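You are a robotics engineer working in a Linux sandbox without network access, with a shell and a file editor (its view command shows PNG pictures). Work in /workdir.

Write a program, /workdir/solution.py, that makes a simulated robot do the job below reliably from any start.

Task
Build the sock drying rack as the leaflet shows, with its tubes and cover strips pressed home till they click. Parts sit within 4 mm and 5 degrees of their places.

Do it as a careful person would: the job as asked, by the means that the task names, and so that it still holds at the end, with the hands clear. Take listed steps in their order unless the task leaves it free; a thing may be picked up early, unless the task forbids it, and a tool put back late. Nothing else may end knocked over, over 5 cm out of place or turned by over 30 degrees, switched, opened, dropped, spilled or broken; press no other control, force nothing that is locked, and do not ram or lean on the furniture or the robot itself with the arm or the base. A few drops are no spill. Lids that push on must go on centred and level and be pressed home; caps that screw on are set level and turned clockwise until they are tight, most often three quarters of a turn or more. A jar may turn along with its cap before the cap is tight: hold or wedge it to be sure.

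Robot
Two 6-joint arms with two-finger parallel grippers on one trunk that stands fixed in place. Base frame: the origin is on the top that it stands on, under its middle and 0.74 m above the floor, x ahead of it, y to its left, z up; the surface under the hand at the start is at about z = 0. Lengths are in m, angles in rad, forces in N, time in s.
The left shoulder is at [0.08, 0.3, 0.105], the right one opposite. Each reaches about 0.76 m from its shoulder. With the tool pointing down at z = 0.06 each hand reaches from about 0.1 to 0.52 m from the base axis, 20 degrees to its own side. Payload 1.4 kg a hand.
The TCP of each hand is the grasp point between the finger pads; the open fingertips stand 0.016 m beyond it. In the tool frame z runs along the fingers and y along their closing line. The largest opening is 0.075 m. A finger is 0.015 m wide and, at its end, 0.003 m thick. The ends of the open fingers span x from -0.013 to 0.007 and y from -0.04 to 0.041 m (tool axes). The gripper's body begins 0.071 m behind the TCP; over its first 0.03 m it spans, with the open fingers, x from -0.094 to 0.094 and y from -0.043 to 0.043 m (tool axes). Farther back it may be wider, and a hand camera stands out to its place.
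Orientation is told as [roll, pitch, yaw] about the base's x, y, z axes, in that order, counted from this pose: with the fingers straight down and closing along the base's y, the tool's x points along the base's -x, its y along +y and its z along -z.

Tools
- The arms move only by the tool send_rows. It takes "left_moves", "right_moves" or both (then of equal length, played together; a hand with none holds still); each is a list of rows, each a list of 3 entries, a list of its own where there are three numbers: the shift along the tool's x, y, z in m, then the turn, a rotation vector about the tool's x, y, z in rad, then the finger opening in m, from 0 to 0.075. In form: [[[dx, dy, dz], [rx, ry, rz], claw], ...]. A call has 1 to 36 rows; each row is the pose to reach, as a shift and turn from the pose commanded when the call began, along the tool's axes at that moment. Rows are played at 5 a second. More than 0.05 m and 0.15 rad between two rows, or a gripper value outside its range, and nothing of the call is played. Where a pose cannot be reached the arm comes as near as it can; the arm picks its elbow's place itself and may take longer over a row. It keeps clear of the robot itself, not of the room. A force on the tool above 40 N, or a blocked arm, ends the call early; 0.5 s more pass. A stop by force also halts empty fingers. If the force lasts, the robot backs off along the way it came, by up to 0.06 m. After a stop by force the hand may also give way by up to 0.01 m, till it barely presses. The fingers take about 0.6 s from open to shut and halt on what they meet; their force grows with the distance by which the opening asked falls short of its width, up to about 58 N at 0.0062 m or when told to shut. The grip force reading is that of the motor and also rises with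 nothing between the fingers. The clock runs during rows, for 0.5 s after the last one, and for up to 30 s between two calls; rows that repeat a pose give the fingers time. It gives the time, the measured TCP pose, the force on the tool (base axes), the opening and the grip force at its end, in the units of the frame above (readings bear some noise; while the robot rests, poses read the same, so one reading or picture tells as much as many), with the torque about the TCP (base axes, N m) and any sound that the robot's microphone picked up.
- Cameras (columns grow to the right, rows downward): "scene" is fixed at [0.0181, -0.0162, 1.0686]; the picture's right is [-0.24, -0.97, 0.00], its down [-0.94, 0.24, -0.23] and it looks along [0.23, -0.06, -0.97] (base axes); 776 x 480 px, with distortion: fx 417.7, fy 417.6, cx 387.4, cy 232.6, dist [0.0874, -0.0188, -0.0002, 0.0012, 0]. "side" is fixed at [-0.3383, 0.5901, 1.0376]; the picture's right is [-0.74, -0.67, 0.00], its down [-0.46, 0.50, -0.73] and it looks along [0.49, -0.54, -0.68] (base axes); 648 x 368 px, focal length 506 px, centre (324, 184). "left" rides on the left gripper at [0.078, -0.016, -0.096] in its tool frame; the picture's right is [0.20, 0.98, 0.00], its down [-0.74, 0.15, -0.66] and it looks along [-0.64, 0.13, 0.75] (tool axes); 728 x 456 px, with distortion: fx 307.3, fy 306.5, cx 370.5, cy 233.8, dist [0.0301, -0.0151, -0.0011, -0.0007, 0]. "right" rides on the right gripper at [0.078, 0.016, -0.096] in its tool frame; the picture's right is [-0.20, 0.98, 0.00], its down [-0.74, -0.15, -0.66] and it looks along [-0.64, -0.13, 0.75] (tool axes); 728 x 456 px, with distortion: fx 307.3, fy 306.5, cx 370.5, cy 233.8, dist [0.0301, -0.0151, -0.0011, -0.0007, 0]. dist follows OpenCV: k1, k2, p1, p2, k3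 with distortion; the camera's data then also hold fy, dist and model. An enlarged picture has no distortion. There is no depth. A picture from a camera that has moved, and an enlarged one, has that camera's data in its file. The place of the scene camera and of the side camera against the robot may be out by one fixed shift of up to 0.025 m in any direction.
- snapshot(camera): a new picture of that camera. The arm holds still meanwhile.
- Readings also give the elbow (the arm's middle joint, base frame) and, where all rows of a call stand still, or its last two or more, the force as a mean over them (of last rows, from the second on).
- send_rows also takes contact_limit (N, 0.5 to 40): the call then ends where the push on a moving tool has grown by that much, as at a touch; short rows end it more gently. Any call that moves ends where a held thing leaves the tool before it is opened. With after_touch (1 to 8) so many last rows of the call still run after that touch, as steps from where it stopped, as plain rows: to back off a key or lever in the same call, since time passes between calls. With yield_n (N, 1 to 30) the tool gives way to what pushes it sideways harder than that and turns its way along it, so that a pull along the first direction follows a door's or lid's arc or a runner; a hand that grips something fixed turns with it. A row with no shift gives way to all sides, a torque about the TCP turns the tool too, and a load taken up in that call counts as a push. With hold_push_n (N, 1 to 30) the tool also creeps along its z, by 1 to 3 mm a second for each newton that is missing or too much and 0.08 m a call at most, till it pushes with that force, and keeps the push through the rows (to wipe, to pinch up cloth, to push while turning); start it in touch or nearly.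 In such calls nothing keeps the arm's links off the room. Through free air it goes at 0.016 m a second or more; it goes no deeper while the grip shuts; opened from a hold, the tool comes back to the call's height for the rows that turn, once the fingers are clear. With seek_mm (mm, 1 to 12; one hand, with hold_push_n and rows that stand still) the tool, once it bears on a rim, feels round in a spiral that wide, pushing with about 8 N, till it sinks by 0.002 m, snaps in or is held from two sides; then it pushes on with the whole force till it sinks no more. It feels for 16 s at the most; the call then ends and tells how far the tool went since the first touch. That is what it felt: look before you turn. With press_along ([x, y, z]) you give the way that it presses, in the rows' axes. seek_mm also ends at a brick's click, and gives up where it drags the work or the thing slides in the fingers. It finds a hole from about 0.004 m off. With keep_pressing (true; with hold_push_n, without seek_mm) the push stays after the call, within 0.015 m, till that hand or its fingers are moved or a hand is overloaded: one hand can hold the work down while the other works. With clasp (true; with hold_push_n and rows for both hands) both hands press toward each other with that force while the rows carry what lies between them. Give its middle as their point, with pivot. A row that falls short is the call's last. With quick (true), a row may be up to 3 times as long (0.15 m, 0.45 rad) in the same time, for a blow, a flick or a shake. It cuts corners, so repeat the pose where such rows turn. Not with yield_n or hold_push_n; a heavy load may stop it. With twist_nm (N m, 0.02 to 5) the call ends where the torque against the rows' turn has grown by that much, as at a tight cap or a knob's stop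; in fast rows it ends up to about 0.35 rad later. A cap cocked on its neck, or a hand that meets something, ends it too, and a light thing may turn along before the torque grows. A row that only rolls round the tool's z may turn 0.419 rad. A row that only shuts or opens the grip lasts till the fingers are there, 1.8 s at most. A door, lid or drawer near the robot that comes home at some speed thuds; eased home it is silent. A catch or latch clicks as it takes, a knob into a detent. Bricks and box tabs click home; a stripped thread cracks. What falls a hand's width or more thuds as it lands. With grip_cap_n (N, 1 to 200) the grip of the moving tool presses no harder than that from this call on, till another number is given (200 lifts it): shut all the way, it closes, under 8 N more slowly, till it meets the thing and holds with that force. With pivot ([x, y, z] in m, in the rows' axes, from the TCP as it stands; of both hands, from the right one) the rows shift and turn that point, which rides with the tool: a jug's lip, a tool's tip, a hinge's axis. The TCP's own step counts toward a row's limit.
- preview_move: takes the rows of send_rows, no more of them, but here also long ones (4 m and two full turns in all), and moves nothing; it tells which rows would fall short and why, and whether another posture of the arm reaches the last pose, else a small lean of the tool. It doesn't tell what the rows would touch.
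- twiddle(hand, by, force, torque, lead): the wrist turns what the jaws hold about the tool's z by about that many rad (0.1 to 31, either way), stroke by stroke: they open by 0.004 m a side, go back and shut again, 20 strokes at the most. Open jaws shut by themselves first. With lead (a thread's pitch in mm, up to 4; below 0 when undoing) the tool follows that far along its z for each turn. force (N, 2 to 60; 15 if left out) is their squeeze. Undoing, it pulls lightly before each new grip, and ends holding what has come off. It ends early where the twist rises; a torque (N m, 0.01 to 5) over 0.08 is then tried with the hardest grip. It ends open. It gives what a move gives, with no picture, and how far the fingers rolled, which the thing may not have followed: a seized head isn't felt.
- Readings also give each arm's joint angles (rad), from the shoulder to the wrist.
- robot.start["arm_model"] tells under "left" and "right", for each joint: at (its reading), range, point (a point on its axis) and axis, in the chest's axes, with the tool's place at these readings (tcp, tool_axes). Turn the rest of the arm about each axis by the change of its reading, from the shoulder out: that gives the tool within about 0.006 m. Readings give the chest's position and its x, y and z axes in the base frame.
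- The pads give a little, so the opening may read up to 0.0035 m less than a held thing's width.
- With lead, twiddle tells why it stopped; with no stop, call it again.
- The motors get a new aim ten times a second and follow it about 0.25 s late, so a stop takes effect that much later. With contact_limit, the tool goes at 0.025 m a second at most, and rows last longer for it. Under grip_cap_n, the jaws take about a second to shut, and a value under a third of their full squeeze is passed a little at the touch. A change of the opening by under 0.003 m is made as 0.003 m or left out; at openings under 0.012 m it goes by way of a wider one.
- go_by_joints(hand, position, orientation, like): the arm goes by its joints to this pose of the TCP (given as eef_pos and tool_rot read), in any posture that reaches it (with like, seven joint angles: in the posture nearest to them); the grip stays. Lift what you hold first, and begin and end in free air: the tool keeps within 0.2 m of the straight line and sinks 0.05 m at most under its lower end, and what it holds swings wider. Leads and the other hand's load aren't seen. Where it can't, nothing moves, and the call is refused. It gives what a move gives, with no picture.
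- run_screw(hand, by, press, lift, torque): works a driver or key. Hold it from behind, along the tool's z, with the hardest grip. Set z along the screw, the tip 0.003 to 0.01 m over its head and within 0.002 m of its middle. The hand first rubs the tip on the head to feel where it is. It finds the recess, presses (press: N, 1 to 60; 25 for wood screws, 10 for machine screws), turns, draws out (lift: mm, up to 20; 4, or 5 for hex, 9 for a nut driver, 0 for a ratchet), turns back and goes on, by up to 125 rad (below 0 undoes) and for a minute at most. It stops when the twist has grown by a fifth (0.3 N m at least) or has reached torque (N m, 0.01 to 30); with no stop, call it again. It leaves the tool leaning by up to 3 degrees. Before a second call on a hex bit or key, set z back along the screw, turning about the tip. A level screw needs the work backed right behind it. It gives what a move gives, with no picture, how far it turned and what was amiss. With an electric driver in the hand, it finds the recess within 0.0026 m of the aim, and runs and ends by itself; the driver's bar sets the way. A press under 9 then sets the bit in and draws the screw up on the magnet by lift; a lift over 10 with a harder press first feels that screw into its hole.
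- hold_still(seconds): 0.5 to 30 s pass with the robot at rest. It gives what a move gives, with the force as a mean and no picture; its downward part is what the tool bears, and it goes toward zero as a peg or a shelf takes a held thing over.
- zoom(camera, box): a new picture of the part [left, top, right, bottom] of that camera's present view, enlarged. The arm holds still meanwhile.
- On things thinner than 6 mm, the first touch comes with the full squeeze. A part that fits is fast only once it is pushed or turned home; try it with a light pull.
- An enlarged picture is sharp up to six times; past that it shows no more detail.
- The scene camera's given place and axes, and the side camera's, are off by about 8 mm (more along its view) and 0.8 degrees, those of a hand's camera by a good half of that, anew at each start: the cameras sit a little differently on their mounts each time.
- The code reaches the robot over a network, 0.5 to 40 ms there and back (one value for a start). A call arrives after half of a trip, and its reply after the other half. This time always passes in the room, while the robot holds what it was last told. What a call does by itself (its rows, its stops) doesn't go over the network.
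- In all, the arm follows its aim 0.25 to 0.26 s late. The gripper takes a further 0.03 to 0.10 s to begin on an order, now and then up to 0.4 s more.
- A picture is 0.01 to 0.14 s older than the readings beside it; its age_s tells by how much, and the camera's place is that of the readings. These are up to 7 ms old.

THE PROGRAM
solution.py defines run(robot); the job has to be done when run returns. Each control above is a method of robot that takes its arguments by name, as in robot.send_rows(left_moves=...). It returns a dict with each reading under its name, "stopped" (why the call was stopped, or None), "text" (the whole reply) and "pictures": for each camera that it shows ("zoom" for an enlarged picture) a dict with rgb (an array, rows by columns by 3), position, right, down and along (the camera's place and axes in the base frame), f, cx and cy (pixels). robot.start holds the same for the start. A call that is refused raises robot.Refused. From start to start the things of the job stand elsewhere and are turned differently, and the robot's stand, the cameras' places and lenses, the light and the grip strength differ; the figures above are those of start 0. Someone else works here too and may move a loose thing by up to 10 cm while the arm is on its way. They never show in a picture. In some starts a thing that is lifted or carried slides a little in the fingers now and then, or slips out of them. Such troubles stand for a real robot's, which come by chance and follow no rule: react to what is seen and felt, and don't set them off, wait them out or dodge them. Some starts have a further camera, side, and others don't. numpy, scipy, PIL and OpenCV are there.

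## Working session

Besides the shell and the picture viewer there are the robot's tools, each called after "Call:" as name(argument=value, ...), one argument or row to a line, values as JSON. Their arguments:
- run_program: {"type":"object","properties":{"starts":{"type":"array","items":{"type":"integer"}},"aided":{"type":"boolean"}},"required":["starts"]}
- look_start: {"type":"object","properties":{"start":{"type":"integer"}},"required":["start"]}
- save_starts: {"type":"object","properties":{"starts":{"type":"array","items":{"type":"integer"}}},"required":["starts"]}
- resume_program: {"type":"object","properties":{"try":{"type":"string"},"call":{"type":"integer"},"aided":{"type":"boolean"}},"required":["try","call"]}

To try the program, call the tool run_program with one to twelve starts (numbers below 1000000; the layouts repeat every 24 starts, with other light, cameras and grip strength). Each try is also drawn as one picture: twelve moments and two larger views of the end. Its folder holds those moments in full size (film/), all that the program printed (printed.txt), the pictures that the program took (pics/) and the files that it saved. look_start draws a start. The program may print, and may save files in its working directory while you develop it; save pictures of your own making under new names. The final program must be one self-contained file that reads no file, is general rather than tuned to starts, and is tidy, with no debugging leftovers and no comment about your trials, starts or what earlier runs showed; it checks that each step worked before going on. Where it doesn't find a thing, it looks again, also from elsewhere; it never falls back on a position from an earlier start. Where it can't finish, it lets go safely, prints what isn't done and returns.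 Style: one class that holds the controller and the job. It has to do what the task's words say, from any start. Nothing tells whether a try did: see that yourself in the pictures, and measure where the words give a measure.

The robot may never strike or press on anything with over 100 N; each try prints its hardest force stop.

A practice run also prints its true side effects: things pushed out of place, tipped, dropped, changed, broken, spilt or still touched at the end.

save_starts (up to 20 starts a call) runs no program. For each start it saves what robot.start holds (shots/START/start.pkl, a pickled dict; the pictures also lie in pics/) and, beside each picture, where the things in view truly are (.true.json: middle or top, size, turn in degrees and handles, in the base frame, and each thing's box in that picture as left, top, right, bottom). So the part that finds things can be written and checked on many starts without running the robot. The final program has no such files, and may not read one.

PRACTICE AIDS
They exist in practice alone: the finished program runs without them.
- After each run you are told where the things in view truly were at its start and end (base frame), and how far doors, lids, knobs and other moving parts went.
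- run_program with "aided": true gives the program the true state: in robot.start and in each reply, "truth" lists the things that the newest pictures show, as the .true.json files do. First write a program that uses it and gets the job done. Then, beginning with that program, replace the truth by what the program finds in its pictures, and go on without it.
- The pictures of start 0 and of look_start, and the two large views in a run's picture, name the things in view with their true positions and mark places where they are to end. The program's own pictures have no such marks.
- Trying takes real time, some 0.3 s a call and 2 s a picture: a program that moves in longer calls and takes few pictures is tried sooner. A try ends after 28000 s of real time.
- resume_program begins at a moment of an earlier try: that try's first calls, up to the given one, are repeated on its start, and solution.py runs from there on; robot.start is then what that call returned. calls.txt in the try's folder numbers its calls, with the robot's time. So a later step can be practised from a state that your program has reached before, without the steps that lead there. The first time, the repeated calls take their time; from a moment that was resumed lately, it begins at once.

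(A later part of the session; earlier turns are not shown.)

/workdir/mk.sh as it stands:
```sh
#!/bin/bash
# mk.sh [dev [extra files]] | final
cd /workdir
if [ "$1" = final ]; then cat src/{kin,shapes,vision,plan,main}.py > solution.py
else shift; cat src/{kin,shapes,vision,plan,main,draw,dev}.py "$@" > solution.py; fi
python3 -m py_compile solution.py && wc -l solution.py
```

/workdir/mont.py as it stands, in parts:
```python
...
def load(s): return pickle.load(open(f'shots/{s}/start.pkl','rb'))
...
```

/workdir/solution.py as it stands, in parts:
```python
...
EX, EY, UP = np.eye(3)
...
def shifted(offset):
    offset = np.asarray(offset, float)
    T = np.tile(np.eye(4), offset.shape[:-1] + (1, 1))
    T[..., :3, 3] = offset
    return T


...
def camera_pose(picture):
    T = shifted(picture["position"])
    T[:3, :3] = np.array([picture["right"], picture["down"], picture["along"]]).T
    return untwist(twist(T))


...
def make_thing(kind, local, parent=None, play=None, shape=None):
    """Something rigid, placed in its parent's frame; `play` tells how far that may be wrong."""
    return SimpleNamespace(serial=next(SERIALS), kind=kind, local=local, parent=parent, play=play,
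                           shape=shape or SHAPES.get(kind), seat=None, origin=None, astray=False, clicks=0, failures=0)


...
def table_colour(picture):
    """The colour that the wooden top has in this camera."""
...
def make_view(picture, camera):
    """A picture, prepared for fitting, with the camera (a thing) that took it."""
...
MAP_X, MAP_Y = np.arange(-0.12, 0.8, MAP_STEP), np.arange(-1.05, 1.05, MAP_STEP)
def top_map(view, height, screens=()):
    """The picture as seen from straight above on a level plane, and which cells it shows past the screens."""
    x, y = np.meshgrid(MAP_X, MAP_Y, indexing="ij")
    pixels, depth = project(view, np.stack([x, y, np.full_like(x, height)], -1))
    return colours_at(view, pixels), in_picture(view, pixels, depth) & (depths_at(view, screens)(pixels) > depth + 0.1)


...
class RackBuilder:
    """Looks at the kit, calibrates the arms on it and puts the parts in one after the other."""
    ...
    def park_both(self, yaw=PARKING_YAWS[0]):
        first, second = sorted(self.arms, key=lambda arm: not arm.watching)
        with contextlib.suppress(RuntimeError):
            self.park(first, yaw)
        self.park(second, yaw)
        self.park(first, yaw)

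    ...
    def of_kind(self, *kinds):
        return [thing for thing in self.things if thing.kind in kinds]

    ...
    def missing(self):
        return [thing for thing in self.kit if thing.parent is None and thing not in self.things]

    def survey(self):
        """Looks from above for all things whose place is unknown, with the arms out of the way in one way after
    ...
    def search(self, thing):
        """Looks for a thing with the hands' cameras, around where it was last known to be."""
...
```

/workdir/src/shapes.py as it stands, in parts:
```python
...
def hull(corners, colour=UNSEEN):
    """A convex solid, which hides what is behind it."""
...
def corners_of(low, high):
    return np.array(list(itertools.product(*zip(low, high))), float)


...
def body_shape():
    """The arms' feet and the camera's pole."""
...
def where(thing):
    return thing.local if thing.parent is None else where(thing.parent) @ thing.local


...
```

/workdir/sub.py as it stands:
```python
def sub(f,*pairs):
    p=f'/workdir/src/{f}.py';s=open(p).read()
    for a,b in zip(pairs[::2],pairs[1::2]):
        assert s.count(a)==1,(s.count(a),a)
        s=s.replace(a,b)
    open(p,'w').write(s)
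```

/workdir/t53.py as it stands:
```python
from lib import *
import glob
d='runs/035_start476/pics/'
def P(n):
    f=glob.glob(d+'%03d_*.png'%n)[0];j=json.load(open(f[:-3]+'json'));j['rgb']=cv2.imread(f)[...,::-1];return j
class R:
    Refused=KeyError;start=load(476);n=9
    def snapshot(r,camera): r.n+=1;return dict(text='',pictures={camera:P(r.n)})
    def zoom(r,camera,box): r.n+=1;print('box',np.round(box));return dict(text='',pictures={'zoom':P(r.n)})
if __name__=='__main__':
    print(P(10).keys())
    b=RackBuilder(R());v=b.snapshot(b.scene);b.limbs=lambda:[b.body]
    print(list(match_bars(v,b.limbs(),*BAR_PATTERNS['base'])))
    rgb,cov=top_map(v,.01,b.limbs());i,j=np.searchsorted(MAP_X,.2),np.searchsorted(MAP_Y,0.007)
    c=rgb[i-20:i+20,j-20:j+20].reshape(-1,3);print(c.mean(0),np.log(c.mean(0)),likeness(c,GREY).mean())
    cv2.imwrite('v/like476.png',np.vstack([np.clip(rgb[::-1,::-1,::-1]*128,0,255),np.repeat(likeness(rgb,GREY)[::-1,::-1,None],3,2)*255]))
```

View /workdir/v/z476.png

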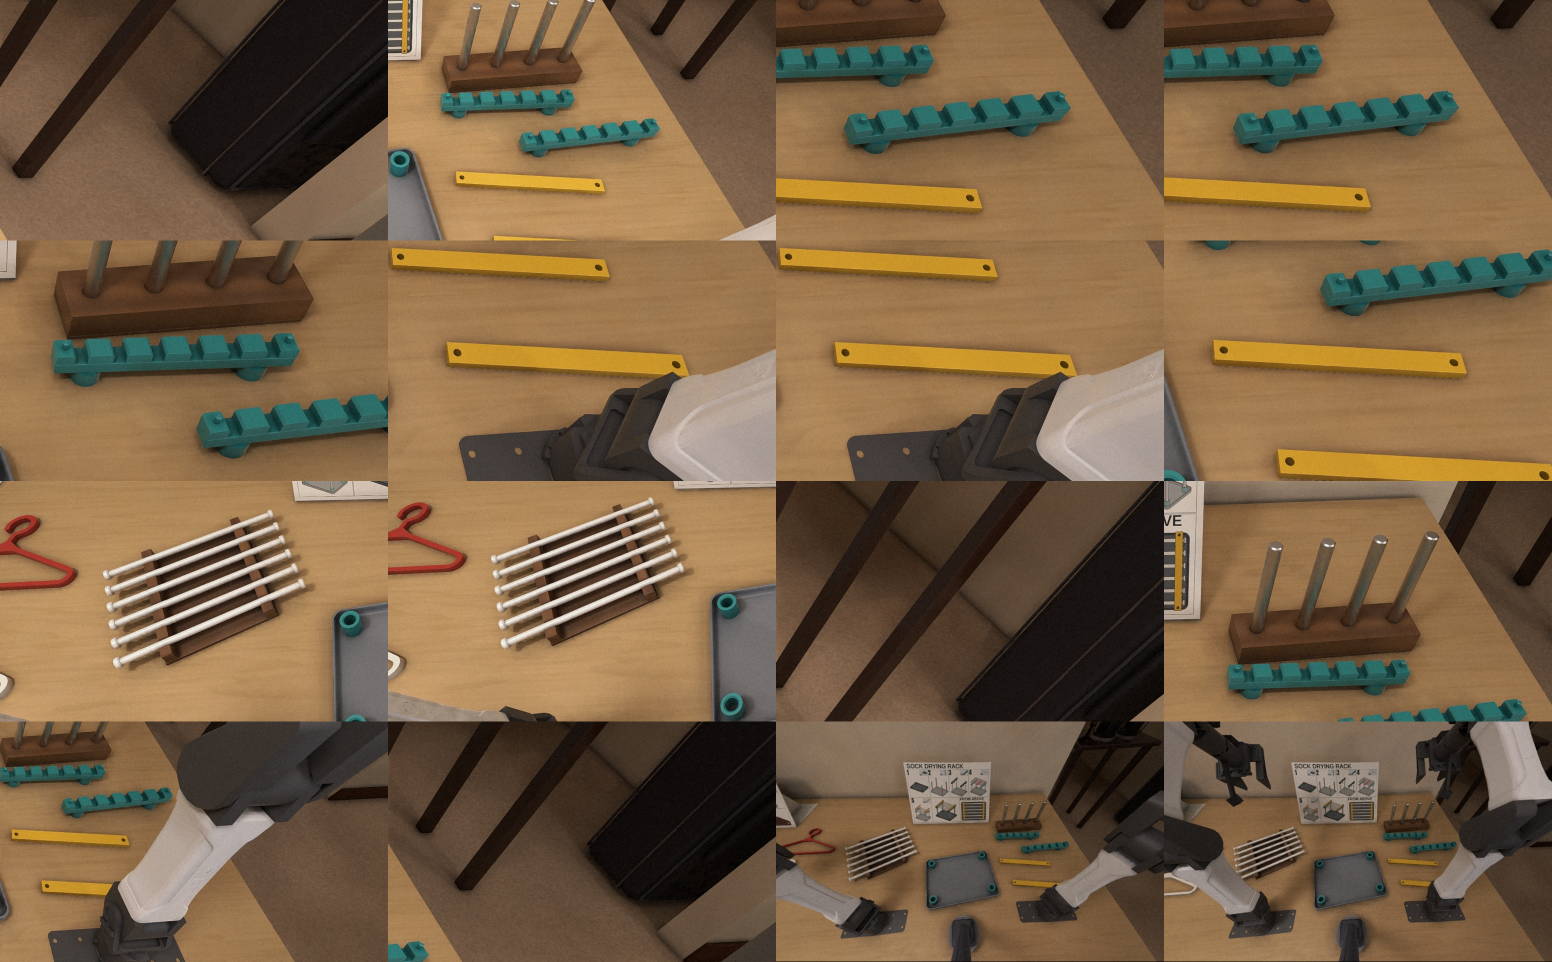

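```bash
cd /workdir && sed -n 330,358p solution.py; cat > t54.py <<'E'
from t53 import *
b=RackBuilder(R());v=b.snapshot(b.scene)
rgb,cov=top_map(v,.01,[b.body])
cv2.imwrite('v/like476.png',np.uint8(np.clip(rgb[::-1,::-1,::-1]*128*(.35+.65*cov[::-1,::-1,None]),0,255)))
for s in sorted(int(d.split('/')[1]) for d in glob.glob('shots/*')):
    st=load(s);p=st['pictures']['scene'];cam=make_thing('scene',camera_pose(p));cam.table=table_colour(p);v=make_view(p,cam)
    c0=top_map(v,.01)[1];c1=top_map(v,.01,[b.body])[1];sel=(MAP_X[:,None]>.1)&(MAP_X[:,None]<.55)&(np.abs(MAP_Y)<.7)
    print(s,np.round(p['position'],3),'hidden %.2f'%((c0&~c1&sel).sum()/sel.sum()),end=' | ')
E
python3 t54.py
```

```text
def leaflet_shape():
    """The leaflet leans back from its lower edge, which lies along x; its back is toward +y."""
    return make_shape(sum((bulk((-0.22, 0.5 * z, 0), (0.22, 0.2, z + 0.045)) for z in np.arange(0, 0.26, 0.045)), []))


def body_shape():
    """The arms' feet and the camera's pole."""
    pieces = bulk((-0.012, 0, 0), (-0.012, 0, 1.5), 0.035) + bulk((-0.012, 0, 0), (-0.012, 0, 0.02), 0.055)
    pieces += hull(corners_of((-0.03, -0.02, 0), (0.01, 0.02, 0.8)))
    for x, y, z in ARM_FOOT.values():
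        pieces += bulk((x, y, 0), (x + 0.005, y, z), 0.05) + bulk((x - 0.038, y - 0.1, 0), (x + 0.038, y + 0.1, 0.02))
    return make_shape(pieces)


def guard_shape():
    """What the robot's own check keeps the hands away from."""
    pieces = bulk((-0.014, 0, 0), (-0.014, 0, 1.5), 0.006) + bulk((-0.033, 0, 0), (-0.033, 0, 0.032), 0.06)
    for _, y, _ in ARM_FOOT.values():
        pieces += bulk((0.036, y, 0.104), (0.036, y, 0.144), 0.044) + bulk((0.053, y, 0), (0.053, y, 0.075), 0.032)
        pieces += bulk((-0.006, y - 0.082, 0), (0.07, y + 0.082, 0.046), 0.015)
    return make_shape(pieces)


def room_shape():
    """The table and the wall behind it."""
    return make_shape(bulk((-2, -2, -1), (2, 2, -0.002)) + bulk((0.76, -2, 0), (1, 2, 2)))

0 [ 0.02 -0.02  1.07] hidden 0.00 | 1 [0.04 0.03 1.1 ] hidden 0.00 | 2 [ 0.03 -0.18  1.08] hidden 0.00 | 3 [-0.01 -0.3   1.04] hidden 0.00 | 4 [0.05 0.39 1.06] hidden 0.00 | 5 [-0.03 -0.21  1.41] hidden 0.00 | 6 [ 0.1  -0.11  1.09] hidden 0.00 | 7 [-0.03 -0.01  1.09] hidden 0.01 | 8 [-0.01  0.02  1.07] hidden 0.00 | 9 [ 0.12 -0.16  1.08] hidden 0.00 | 10 [-0.02 -0.41  1.16] hidden 0.00 | 11 [-0.15  0.12  1.46] hidden 0.03 | 12 [-0.02 -0.5   1.09] hidden 0.00 | 13 [0.06 0.21 1.09] hidden 0.00 | 14 [ 0.03 -0.37  1.17] hidden 0.00 | 15 [ 0.18 -0.05  1.53] hidden 0.00 | 16 [-0.03  0.19  1.39] hidden 0.00 | 17 [ 0.14 -0.06  1.13] hidden 0.00 | 18 [-0.07 -0.5   1.49] hidden 0.00 | 19 [ 0.33 -0.13  1.13] hidden 0.00 | 20 [-0.16 -0.23  1.41] hidden 0.04 | 21 [-0.    0.32  1.08] hidden 0.00 | 22 [0.09 0.12 1.15] hidden 0.00 | 23 [0.56 0.34 1.15] hidden 0.00 | 96 [ 0.09 -0.2   1.09] hidden 0.00 | 98 [0.58 0.23 1.43] hidden 0.00 | 99 [-0.02 -0.1   1.05] hidden 0.01 | 100 [0.05 0.38 1.07] hidden 0.00 | 102 [0.13 0.02 1.09] hidden 0.00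 | 104 [-0.11  0.04  1.04] hidden 0.10 | 106 [-0.06 -0.43  1.14] hidden 0.00 | 108 [-0.   -0.27  1.13] hidden 0.00 | 109 [0.27 0.34 1.12] hidden 0.00 | 115 [-0.19  0.    1.4 ] hidden 0.03 | 117 [-0.11  0.1   1.42] hidden 0.02 | 118 [ 0.09 -0.23  1.09] hidden 0.00 | 476 [-0.06 -0.01  0.61] hidden 0.38 | 1000 [-0.    0.26  1.02] hidden 0.00 | 1001 [-0.06 -0.12  1.07] hidden 0.04 | 1002 [ 0.07 -0.62  1.11] hidden 0.00 | 1003 [-0.04 -0.17  1.09] hidden 0.03 | 1004 [0.63 0.44 0.95] hidden 0.00 | 1005 [-0.04  0.32  1.44] hidden 0.00 | 1006 [0.01 0.07 1.13] hidden 0.00 | 1007 [0.63 0.15 1.54] hidden 0.00 | 1008 [ 0.07 -0.07  1.09] hidden 0.00 | 1009 [-0.11  0.01  1.43] hidden 0.01 | 1010 [ 0.12 -0.21  1.1 ] hidden 0.00 | 1011 [ 0.29 -0.02  1.09] hidden 0.00 | 1012 [0.11 0.02 1.11] hidden 0.00 | 1013 [ 0.12 -0.21  1.08] hidden 0.00 | 1014 [-0.03  0.04  1.04] hidden 0.02 | 1015 [-0.02 -0.04  1.09] hidden 0.00 | 1016 [ 0.08 -0.07  1.07] hidden 0.00 | 1017 [ 0.09 -0.25  1.06] hidden 0.00 | 1018 [-0.11 -0.5   1.11] hidden 0.01 | 1019 [-0.01 -0.11  1.18] hidden 0.00 | 1020 [-0.01 -0.28  1.13] hidden 0.00 | 1021 [0.08 0.03 1.08] hidden 0.00 | 1022 [ 0.06 -0.44  1.16] hidden 0.00 | 1023 [-0.04 -0.22  1.17] hidden 0.00 | 1024 [0.04 0.34 1.02] hidden 0.00 | 1025 [-0.01 -0.09  1.09] hidden 0.00 | 1026 [-0.06 -0.4   1.5 ] hidden 0.00 | 1027 [-0.04 -0.01  1.07] hidden 0.02 | 1028 [-0.42 -0.66  1.09] hidden 0.11 | 1029 [-0.09  0.15  1.43] hidden 0.01 | 1030 [0.06 0.17 1.15] hidden 0.00 | 1031 [0.55 0.18 1.19] hidden 0.00 | 1032 [-0.07  0.03  1.03] hidden 0.07 | 1033 [-0.17 -0.02  1.41] hidden 0.03 | 1034 [ 0.06 -0.23  1.08] hidden 0.00 | 1035 [ 0.45 -0.05  1.08] hidden 0.00 | 1036 [0.49 0.23 1.08] hidden 0.00 | 1037 [-0.04 -0.24  1.41] hidden 0.00 | 1038 [-0.08 -0.05  1.03] hidden 0.08 | 1039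 [ 0.14 -0.01  1.14] hidden 0.00 | 1040 [ 0.08 -0.02  1.08] hidden 0.00 | 1041 [ 0.11 -0.01  1.1 ] hidden 0.00 | 1042 [-0.01 -0.45  1.15] hidden 0.00 | 1043 [ 0.06 -0.17  1.21] hidden 0.00 | 1044 [ 0.26 -0.33  1.16] hidden 0.00 | 1045 [0.07 0.12 1.09] hidden 0.00 | 1046 [ 0.08 -0.27  1.18] hidden 0.00 | 1047 [-0.14 -0.48  1.49] hidden 0.04 | 
```

View /workdir/v/like476.png

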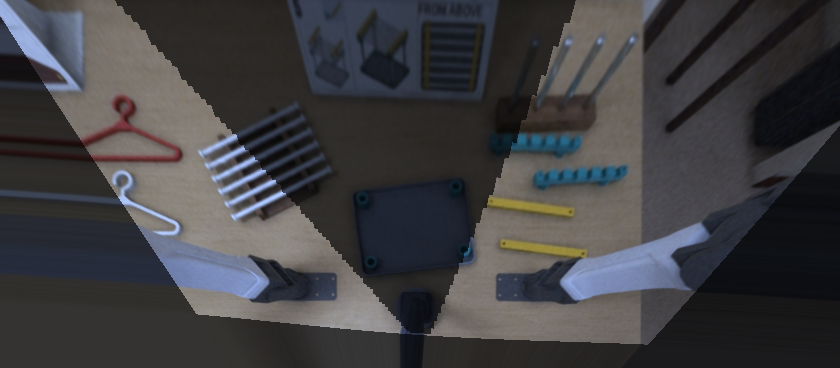

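Call:
save_starts(
  starts=[2012,2036,2060,2084,2108,2132,2156,2180,2204,2228,2252,2276,2300,2324,2348,2372,2396,2420,2444,2468],
)

```text
shots/2012: start.pkl, pics/000_scene.true.json, pics/000_right.true.json, pics/000_left.true.json, pics/000_side.true.json
shots/2036: start.pkl, pics/000_scene.true.json, pics/000_right.true.json, pics/000_left.true.json, pics/000_side.true.json
shots/2060: start.pkl, pics/000_scene.true.json, pics/000_right.true.json, pics/000_left.true.json, pics/000_side.true.json
shots/2084: start.pkl, pics/000_scene.true.json, pics/000_right.true.json, pics/000_left.true.json, pics/000_side.true.json
shots/2108: start.pkl, pics/000_scene.true.json, pics/000_right.true.json, pics/000_left.true.json, pics/000_side.true.json
shots/2132: start.pkl, pics/000_scene.true.json, pics/000_right.true.json, pics/000_left.true.json, pics/000_side.true.json
shots/2156: start.pkl, pics/000_scene.true.json, pics/000_right.true.json, pics/000_left.true.json, pics/000_side.true.json
shots/2180: start.pkl, pics/000_scene.true.json, pics/000_right.true.json, pics/000_left.true.json, pics/000_side.true.json
shots/2204: start.pkl, pics/000_scene.true.json, pics/000_right.true.json, pics/000_left.true.json, pics/000_side.true.json
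shots/2228: start.pkl, pics/000_scene.true.json, pics/000_right.true.json, pics/000_left.true.json, pics/000_side.true.json
shots/2252: start.pkl, pics/000_scene.true.json, pics/000_right.true.json, pics/000_left.true.json, pics/000_side.true.json
shots/2276: start.pkl, pics/000_scene.true.json, pics/000_right.true.json, pics/000_left.true.json, pics/000_side.true.json
shots/2300: start.pkl, pics/000_scene.true.json, pics/000_right.true.json, pics/000_left.true.json, pics/000_side.true.json
shots/2324: start.pkl, pics/000_scene.true.json, pics/000_right.true.json, pics/000_left.true.json, pics/000_side.true.json
shots/2348: start.pkl, pics/000_scene.true.json, pics/000_right.true.json, pics/000_left.true.json, pics/000_side.true.json
shots/2372: start.pkl, pics/000_scene.true.json, pics/000_right.true.json, pics/000_left.true.json, pics/000_side.true.json
shots/2396: start.pkl, pics/000_scene.true.json, pics/000_right.true.json, pics/000_left.true.json, pics/000_side.true.json
shots/2420: start.pkl, pics/000_scene.true.json, pics/000_right.true.json, pics/000_left.true.json, pics/000_side.true.json
shots/2444: start.pkl, pics/000_scene.true.json, pics/000_right.true.json, pics/000_left.true.json, pics/000_side.true.json
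shots/2468: start.pkl, pics/000_scene.true.json, pics/000_right.true.json, pics/000_left.true.json, pics/000_side.true.json
```

```bash
cd /workdir; cat > t55.py <<'E'
import pickle,glob,sys,numpy as np
lo=int(sys.argv[1]) if len(sys.argv)>1 else 0
for s in sorted(int(d.split('/')[1]) for d in glob.glob('shots/*')):
    if s<lo: continue
    p=pickle.load(open(f'shots/{s}/start.pkl','rb'))['pictures']['scene']
    tilt=np.degrees(np.arccos(-p['along'][2]))
    if p['position'][2]<1.0 or tilt>33 or len(sys.argv)>2: print(s,s%24,np.round(p['position'],2),'tilt %.0f f %.0f'%(tilt,p['f']))
E
python3 t55.py; sed -n 384,466p solution.py; grep -n "self.body\|\"body\"" solution.py; df -h /workdir | tail -1; nproc
```

```text
476 20 [-0.06 -0.01  0.61] tilt 40 f 301
1004 20 [0.63 0.44 0.95] tilt 29 f 496
1028 20 [-0.42 -0.66  1.1 ] tilt 42 f 649
2060 20 [-0.1  -0.92  1.04] tilt 44 f 649
2228 20 [-0.39 -0.73  1.06] tilt 44 f 649
SHAPES = {"base": base_shape(), "tube": tube_shape(), "rail": rail_shape(), "rod": rod_shape(),
          "strip": strip_shape(), "holder": holder_shape(), "rest": rest_shape(), "leaflet": leaflet_shape(),
          "body": body_shape(), "guard": guard_shape(), "room": room_shape()}
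SERIALS = itertools.count()


def make_thing(kind, local, parent=None, play=None, shape=None):
    """Something rigid, placed in its parent's frame; `play` tells how far that may be wrong."""
    return SimpleNamespace(serial=next(SERIALS), kind=kind, local=local, parent=parent, play=play,
                           shape=shape or SHAPES.get(kind), seat=None, origin=None, astray=False, clicks=0, failures=0)


def where(thing):
    return thing.local if thing.parent is None else where(thing.parent) @ thing.local


def put(thing, world_pose, parent, play):
    thing.local = world_pose.copy() if parent is None else inv(where(parent)) @ world_pose
    thing.parent, thing.play = parent, play


def lineage(thing):
    return [thing] + (lineage(thing.parent) if thing.parent else [])


def bounds(thing, margin=0.0):
    rows = thing.shape.bulk
    reach = rows[:, 3:6] + rows[:, 6:] + margin
    return (rows[:, :3] - reach).min(0), (rows[:, :3] + reach).max(0)


def extent(things, margin=0.0):
    """World points that enclose the things."""
    return np.vstack([apply(where(thing), corners_of(*bounds(thing, margin))) for thing in things])


def covers(thing, point):
    """Whether a point lies within a thing's outline, seen along the thing's z."""
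    return np.all(np.abs(apply(inv(where(thing)), point))[:2] < bounds(thing, 0.004)[1][:2])


def make_kit():
    """All the things of the job, not yet placed."""
    base, rest, holder = (make_thing(kind, np.eye(4)) for kind in ("base", "rest", "holder"))
    return ([base] + [make_thing(kind, np.eye(4)) for kind in ("rail", "rail", "strip", "strip")] + [rest, holder]
            + [make_thing("rod", shifted((0, y, 0.023)), rest) for y in NOTCHES]
            + [make_thing("tube", shifted((x, 0, 0.005)), holder) for x in HOLDER_SLOTS])


def make_seats(base):
    """The places of all parts on the base, in the leaflet's order."""
    across = turned(2, np.pi / 2)
    poses = {"tube": [shifted((x, y, TRAY_FLOOR)) for x, y in SOCKETS],
             "rail": [shifted((x, 0, RAIL_LEVEL)) @ across for x in (-SOCKET_X, SOCKET_X)],
             "rod": [shifted((0, y, RAIL_LEVEL + RAIL_NOTCH + ROD_R)) for y in NOTCHES],
             "strip": [shifted((x, 0, RAIL_LEVEL + RAIL_TOP)) @ across for x in (-SOCKET_X, SOCKET_X)]}
    return {kind: [make_thing("seat", pose, base) for pose in poses[kind]] for kind in poses}


def make_arm(hand, start):
    """What is known of an arm: its posture, its calibration and the things that ride on it."""
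    eye = inv(read_pose(start, hand)) @ camera_pose(start["pictures"][hand])
    links = {i: make_thing("link", np.eye(4), shape=shape) for i, shape in link_shapes(eye[:3, 3]).items()}
    tool = links[6]
    arm = SimpleNamespace(hand=hand, links=links, tool=tool, camera=make_thing(hand, eye, tool, spread((3, 3, 6), 0.4)),
                          fingers=[make_thing("finger", np.eye(4), tool, shape=finger_shape(side)) for side in (-1, 1)],
                          grip=make_thing("grip", np.eye(4), tool, spread((2, 0.4, 2), (0.8, 2, 0.8))),
                          errors=ERROR_MEAN, bias=np.eye(4), sightings=[], load=None, held_at=None, lifted=None,
                          failures=0, opening=0.075, sag=0, in_step=True, watching=False)
    read_arm(arm, start)
    arm.command = arm.q
    return arm


def read_arm(arm, reply):
    arm.q = joint_angles(inv(shifted(ARM_FOOT[arm.hand])) @ read_pose(reply, arm.hand))
    arm.gap, arm.readings = reply[arm.hand + "_finger_gap"], list(reply[arm.hand + "_joint angles"])
    frames = true_frames(arm.hand, arm.errors, arm.q)
    for i, link in arm.links.items():
        link.local = frames[i]
    arm.tool.local = frames[6] @ arm.bias
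    for side, finger in zip((-1, 1), arm.fingers):
        finger.local = shifted(side * arm.gap / 2 * EY)
386:          "body": body_shape(), "guard": guard_shape(), "room": room_shape()}
970:    obstacles.outer = obstacles_of([thing for thing in things if thing.kind != "body"])
1236:        self.body, self.room = make_thing("body", np.eye(4)), make_thing("room", np.eye(4))
1324:        return surroundings([self.body, self.room] + things, self.other(arm))
1379:        return [self.body] + [thing for arm in self.arms for thing in [*arm.links.values(), *arm.fingers]]
1428:        in_body = thing.astray and distance_to(obstacles_of([self.body]), core[None], 0)[0] < 0.001
1657:        obstacles = obstacles_of([self.body] + [thing for thing in self.things if thing is not part])
1714:        q, obstacles = posture(arm, T)[None], obstacles_of([self.body] + self.things)
1917:        self.body.local = shifted(np.mean([arm.errors[12:15] for arm in self.arms], 0))
1918:        corners = extent([self.body] + self.of_kind("base", "rail", "strip", *FIXTURES))[:, :2]
/dev/vda        252G  9.9G   72G  13% /
2
```

```bash
cd /workdir && cat sub.py && grep -n "^[A-Z_, ]* = " src/shapes.py | head -20 && PYTHONPATH=. python3 - <<'E'
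from sub import sub
sub('shapes','''def body_shape():
    """The arms' feet and the camera's pole."""''','''def body_shape(eye_level):
    """The arms' feet and the camera's pole. A camera that sits on the pole, instead of above it, looks past it."""''')
sub('shapes','''    pieces += hull(corners_of((-0.03, -0.02, 0), (0.01, 0.02, 0.8)))''','''    pieces += hull(corners_of((-0.03, -0.02, 0), (0.01, 0.02, POLE_HEIGHT if eye_level > POLE_HEIGHT else 0.1)))''')
sub('shapes','''          "body": body_shape(), "guard"''','''          "guard"''')
sub('shapes','''SOCKETS = list(''','''POLE_HEIGHT = 0.8
SOCKETS = list(''')
sub('main','''        self.body, self.room = make_thing("body", np.eye(4)), make_thing("room", np.eye(4))''','''        self.body = make_thing("body", np.eye(4), shape=body_shape(where(self.scene)[2, 3]))
        self.room = make_thing("room", np.eye(4))''')
sub('shapes','''    """All the things of the job, not yet placed."""
    base, rest, holder = (make_thing(kind, np.eye(4)) for kind in ("base", "rest", "holder"))
    return ([base] + [make_thing(kind, np.eye(4)) for kind in ("rail", "rail", "strip", "strip")] + [rest, holder]''','''    """All the things of the job. Till they are seen, a search for them begins in front of the robot."""
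    kinds = "base", "rail", "rail", "strip", "strip", "rest", "holder"
    *others, rest, holder = (make_thing(kind, shifted(0.3 * EX)) for kind in kinds)
    return ([*others, rest, holder]''')
sub('main','''            if not self.missing():
                break
            self.park_both(yaw)''','''            if self.of_kind("leaflet") and not self.missing():
                break
            self.park_both(yaw)''')
sub('main','''            raise RuntimeError("the base is nowhere to be seen")''','''            self.search(self.base)
            self.survey()''')
E
./mk.sh final; diff old/final_033.py solution.py; grep -n '"body"\|.body.' mock.py t3.py src/dev.py | head
```

```text
def sub(f,*pairs):
    p=f'/workdir/src/{f}.py';s=open(p).read()
    for a,b in zip(pairs[::2],pairs[1::2]):
        assert s.count(a)==1,(s.count(a),a)
        s=s.replace(a,b)
    open(p,'w').write(s)
5:SOCKET_X, SOCKET_Y, SOCKET_TOP, TRAY_FLOOR = 0.112, 0.076, 0.0333, 0.006
6:TUBE_R, TUBE_LENGTH = 0.008, 0.16
7:HALF_BAR, HALF_WIDTH, PEG_X, STRIP_TOP = 0.1075, 0.010, 0.0991, 0.0098
8:RAIL_UNDER, RAIL_NOTCH, RAIL_TOP, PEG_TOP = 0.0168, 0.0278, 0.039, 0.046
9:ROD_R, HALF_ROD = 0.005, 0.1312
10:RAIL_LEVEL = TRAY_FLOOR + TUBE_LENGTH - 0.016
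11:NOTCHES = (np.arange(6) - 2.5) * 0.034
12:HOLDER_SLOTS = (np.arange(4) - 1.5) * 0.06
13:SOCKETS = list(itertools.product((-SOCKET_X, SOCKET_X), (-SOCKET_Y, SOCKET_Y)))
14:TEAL, YELLOW, WHITE, WOOD, DARK, GREY, STEEL, UNSEEN, PALE = range(9)
203:SHAPES = {"base": base_shape(), "tube": tube_shape(), "rail": rail_shape(), "rod": rod_shape(),
206:SERIALS = itertools.count()
1967 solution.py
193a194
> POLE_HEIGHT = 0.8
337,338c338,339
< def body_shape():
<     """The arms' feet and the camera's pole."""
---
> def body_shape(eye_level):
>     """The arms' feet and the camera's pole. A camera that sits on the pole, instead of above it, looks past it."""
340c341
<     pieces += hull(corners_of((-0.03, -0.02, 0), (0.01, 0.02, 0.8)))
---
>     pieces += hull(corners_of((-0.03, -0.02, 0), (0.01, 0.02, POLE_HEIGHT if eye_level > POLE_HEIGHT else 0.1)))
386c387
<           "body": body_shape(), "guard": guard_shape(), "room": room_shape()}
---
>           "guard": guard_shape(), "room": room_shape()}
426,428c427,430
<     """All the things of the job, not yet placed."""
<     base, rest, holder = (make_thing(kind, np.eye(4)) for kind in ("base", "rest", "holder"))
<     return ([base] + [make_thing(kind, np.eye(4)) for kind in ("rail", "rail", "strip", "strip")] + [rest, holder]
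---
>     """All the things of the job. Till they are seen, a search for them begins in front of the robot."""
>     kinds = "base", "rail", "rail", "strip", "strip", "rest", "holder"
>     *others, rest, holder = (make_thing(kind, shifted(0.3 * EX)) for kind in kinds)
>     return ([*others, rest, holder]
1236c1238,1239
<         self.body, self.room = make_thing("body", np.eye(4)), make_thing("room", np.eye(4))
---
>         self.body = make_thing("body", np.eye(4), shape=body_shape(where(self.scene)[2, 3]))
>         self.room = make_thing("room", np.eye(4))
1463c1466
<             if not self.missing():
---
>             if self.of_kind("leaflet") and not self.missing():
1914c1917,1918
<             raise RuntimeError("the base is nowhere to be seen")
---
>             self.search(self.base)
>             self.survey()
t3.py:4:    T=things(s);W=[make_thing(k,np.eye(4)) for k in("body","room")]
```

Call:
save_starts(
  starts=[2492,2516,2540,2564,2588,2612,2636,2660,2684,2708,2732,2756,2780,2804,2828,2852,2876,2900,2924,2948],
)

```text
shots/2492: start.pkl, pics/000_scene.true.json, pics/000_right.true.json, pics/000_left.true.json, pics/000_side.true.json
shots/2516: start.pkl, pics/000_scene.true.json, pics/000_right.true.json, pics/000_left.true.json, pics/000_side.true.json
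shots/2540: start.pkl, pics/000_scene.true.json, pics/000_right.true.json, pics/000_left.true.json, pics/000_side.true.json
shots/2564: start.pkl, pics/000_scene.true.json, pics/000_right.true.json, pics/000_left.true.json, pics/000_side.true.json
shots/2588: start.pkl, pics/000_scene.true.json, pics/000_right.true.json, pics/000_left.true.json, pics/000_side.true.json
shots/2612: start.pkl, pics/000_scene.true.json, pics/000_right.true.json, pics/000_left.true.json, pics/000_side.true.json
shots/2636: start.pkl, pics/000_scene.true.json, pics/000_right.true.json, pics/000_left.true.json, pics/000_side.true.json
shots/2660: start.pkl, pics/000_scene.true.json, pics/000_right.true.json, pics/000_left.true.json, pics/000_side.true.json
shots/2684: start.pkl, pics/000_scene.true.json, pics/000_right.true.json, pics/000_left.true.json, pics/000_side.true.json
shots/2708: start.pkl, pics/000_scene.true.json, pics/000_right.true.json, pics/000_left.true.json, pics/000_side.true.json
shots/2732: start.pkl, pics/000_scene.true.json, pics/000_right.true.json, pics/000_left.true.json, pics/000_side.true.json
shots/2756: start.pkl, pics/000_scene.true.json, pics/000_right.true.json, pics/000_left.true.json, pics/000_side.true.json
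shots/2780: start.pkl, pics/000_scene.true.json, pics/000_right.true.json, pics/000_left.true.json, pics/000_side.true.json
shots/2804: start.pkl, pics/000_scene.true.json, pics/000_right.true.json, pics/000_left.true.json, pics/000_side.true.json
shots/2828: start.pkl, pics/000_scene.true.json, pics/000_right.true.json, pics/000_left.true.json, pics/000_side.true.json
shots/2852: start.pkl, pics/000_scene.true.json, pics/000_right.true.json, pics/000_left.true.json, pics/000_side.true.json
shots/2876: start.pkl, pics/000_scene.true.json, pics/000_right.true.json, pics/000_left.true.json, pics/000_side.true.json
shots/2900: start.pkl, pics/000_scene.true.json, pics/000_right.true.json, pics/000_left.true.json, pics/000_side.true.json
shots/2924: start.pkl, pics/000_scene.true.json, pics/000_right.true.json, pics/000_left.true.json, pics/000_side.true.json
shots/2948: start.pkl, pics/000_scene.true.json, pics/000_right.true.json, pics/000_left.true.json, pics/000_side.true.json
```

Call:
save_starts(
  starts=[3000,3001,3002,3003,3004,3005,3006,3007,3008,3009,3010,3011,3012,3013,3014,3015,3016,3017,3018,3019],
)

```text
shots/3000: start.pkl, pics/000_scene.true.json, pics/000_right.true.json, pics/000_left.true.json, pics/000_side.true.json
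shots/3001: start.pkl, pics/000_scene.true.json, pics/000_right.true.json, pics/000_left.true.json, pics/000_side.true.json
shots/3002: start.pkl, pics/000_scene.true.json, pics/000_right.true.json, pics/000_left.true.json, pics/000_side.true.json
shots/3003: start.pkl, pics/000_scene.true.json, pics/000_right.true.json, pics/000_left.true.json, pics/000_side.true.json
shots/3004: start.pkl, pics/000_scene.true.json, pics/000_right.true.json, pics/000_left.true.json, pics/000_side.true.json
shots/3005: start.pkl, pics/000_scene.true.json, pics/000_right.true.json, pics/000_left.true.json, pics/000_side.true.json
shots/3006: start.pkl, pics/000_scene.true.json, pics/000_right.true.json, pics/000_left.true.json, pics/000_side.true.json
shots/3007: start.pkl, pics/000_scene.true.json, pics/000_right.true.json, pics/000_left.true.json, pics/000_side.true.json
shots/3008: start.pkl, pics/000_scene.true.json, pics/000_right.true.json, pics/000_left.true.json, pics/000_side.true.json
shots/3009: start.pkl, pics/000_scene.true.json, pics/000_right.true.json, pics/000_left.true.json, pics/000_side.true.json
shots/3010: start.pkl, pics/000_scene.true.json, pics/000_right.true.json, pics/000_left.true.json, pics/000_side.true.json
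shots/3011: start.pkl, pics/000_scene.true.json, pics/000_right.true.json, pics/000_left.true.json, pics/000_side.true.json
shots/3012: start.pkl, pics/000_scene.true.json, pics/000_right.true.json, pics/000_left.true.json, pics/000_side.true.json
shots/3013: start.pkl, pics/000_scene.true.json, pics/000_right.true.json, pics/000_left.true.json, pics/000_side.true.json
shots/3014: start.pkl, pics/000_scene.true.json, pics/000_right.true.json, pics/000_left.true.json, pics/000_side.true.json
shots/3015: start.pkl, pics/000_scene.true.json, pics/000_right.true.json, pics/000_left.true.json, pics/000_side.true.json
shots/3016: start.pkl, pics/000_scene.true.json, pics/000_right.true.json, pics/000_left.true.json, pics/000_side.true.json
shots/3017: start.pkl, pics/000_scene.true.json, pics/000_right.true.json, pics/000_left.true.json, pics/000_side.true.json
shots/3018: start.pkl, pics/000_scene.true.json, pics/000_right.true.json, pics/000_left.true.json, pics/000_side.true.json
shots/3019: start.pkl, pics/000_scene.true.json, pics/000_right.true.json, pics/000_left.true.json, pics/000_side.true.json
```

Call:
save_starts(
  starts=[3021,3022,3023,3028,3040,3041,3045,3046,3047,3052,3064,3065,3069,3070,3071,3076,3088,3089,3094,3095],
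)

```text
shots/3021: start.pkl, pics/000_scene.true.json, pics/000_right.true.json, pics/000_left.true.json, pics/000_side.true.json
shots/3022: start.pkl, pics/000_scene.true.json, pics/000_right.true.json, pics/000_left.true.json, pics/000_side.true.json
shots/3023: start.pkl, pics/000_scene.true.json, pics/000_right.true.json, pics/000_left.true.json, pics/000_side.true.json
shots/3028: start.pkl, pics/000_scene.true.json, pics/000_right.true.json, pics/000_left.true.json, pics/000_side.true.json
shots/3040: start.pkl, pics/000_scene.true.json, pics/000_right.true.json, pics/000_left.true.json, pics/000_side.true.json
shots/3041: start.pkl, pics/000_scene.true.json, pics/000_right.true.json, pics/000_left.true.json, pics/000_side.true.json
shots/3045: start.pkl, pics/000_scene.true.json, pics/000_right.true.json, pics/000_left.true.json, pics/000_side.true.json
shots/3046: start.pkl, pics/000_scene.true.json, pics/000_right.true.json, pics/000_left.true.json, pics/000_side.true.json
shots/3047: start.pkl, pics/000_scene.true.json, pics/000_right.true.json, pics/000_left.true.json, pics/000_side.true.json
shots/3052: start.pkl, pics/000_scene.true.json, pics/000_right.true.json, pics/000_left.true.json, pics/000_side.true.json
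shots/3064: start.pkl, pics/000_scene.true.json, pics/000_right.true.json, pics/000_left.true.json, pics/000_side.true.json
shots/3065: start.pkl, pics/000_scene.true.json, pics/000_right.true.json, pics/000_left.true.json, pics/000_side.true.json
shots/3069: start.pkl, pics/000_scene.true.json, pics/000_right.true.json, pics/000_left.true.json, pics/000_side.true.json
shots/3070: start.pkl, pics/000_scene.true.json, pics/000_right.true.json, pics/000_left.true.json, pics/000_side.true.json
shots/3071: start.pkl, pics/000_scene.true.json, pics/000_right.true.json, pics/000_left.true.json, pics/000_side.true.json
shots/3076: start.pkl, pics/000_scene.true.json, pics/000_right.true.json, pics/000_left.true.json, pics/000_side.true.json
shots/3088: start.pkl, pics/000_scene.true.json, pics/000_right.true.json, pics/000_left.true.json, pics/000_side.true.json
shots/3089: start.pkl, pics/000_scene.true.json, pics/000_right.true.json, pics/000_left.true.json, pics/000_side.true.json
shots/3094: start.pkl, pics/000_scene.true.json, pics/000_right.true.json, pics/000_left.true.json, pics/000_side.true.json
shots/3095: start.pkl, pics/000_scene.true.json, pics/000_right.true.json, pics/000_left.true.json, pics/000_side.true.json
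```

```bash
cd /workdir; python3 t55.py
```

```text
476 20 [-0.06 -0.01  0.61] tilt 40 f 301
1004 20 [0.63 0.44 0.95] tilt 29 f 496
1028 20 [-0.42 -0.66  1.1 ] tilt 42 f 649
2060 20 [-0.1  -0.92  1.04] tilt 44 f 649
2228 20 [-0.39 -0.73  1.06] tilt 44 f 649
2612 20 [-0.19 -0.9   1.02] tilt 45 f 649
2636 20 [-0.42 -0.76  1.02] tilt 46 f 649
2708 20 [-0.19  0.49  0.9 ] tilt 42 f 546
2780 20 [-0.03  0.52  0.96] tilt 34 f 471
2804 20 [-0.28 -0.64  1.2 ] tilt 36 f 649
```

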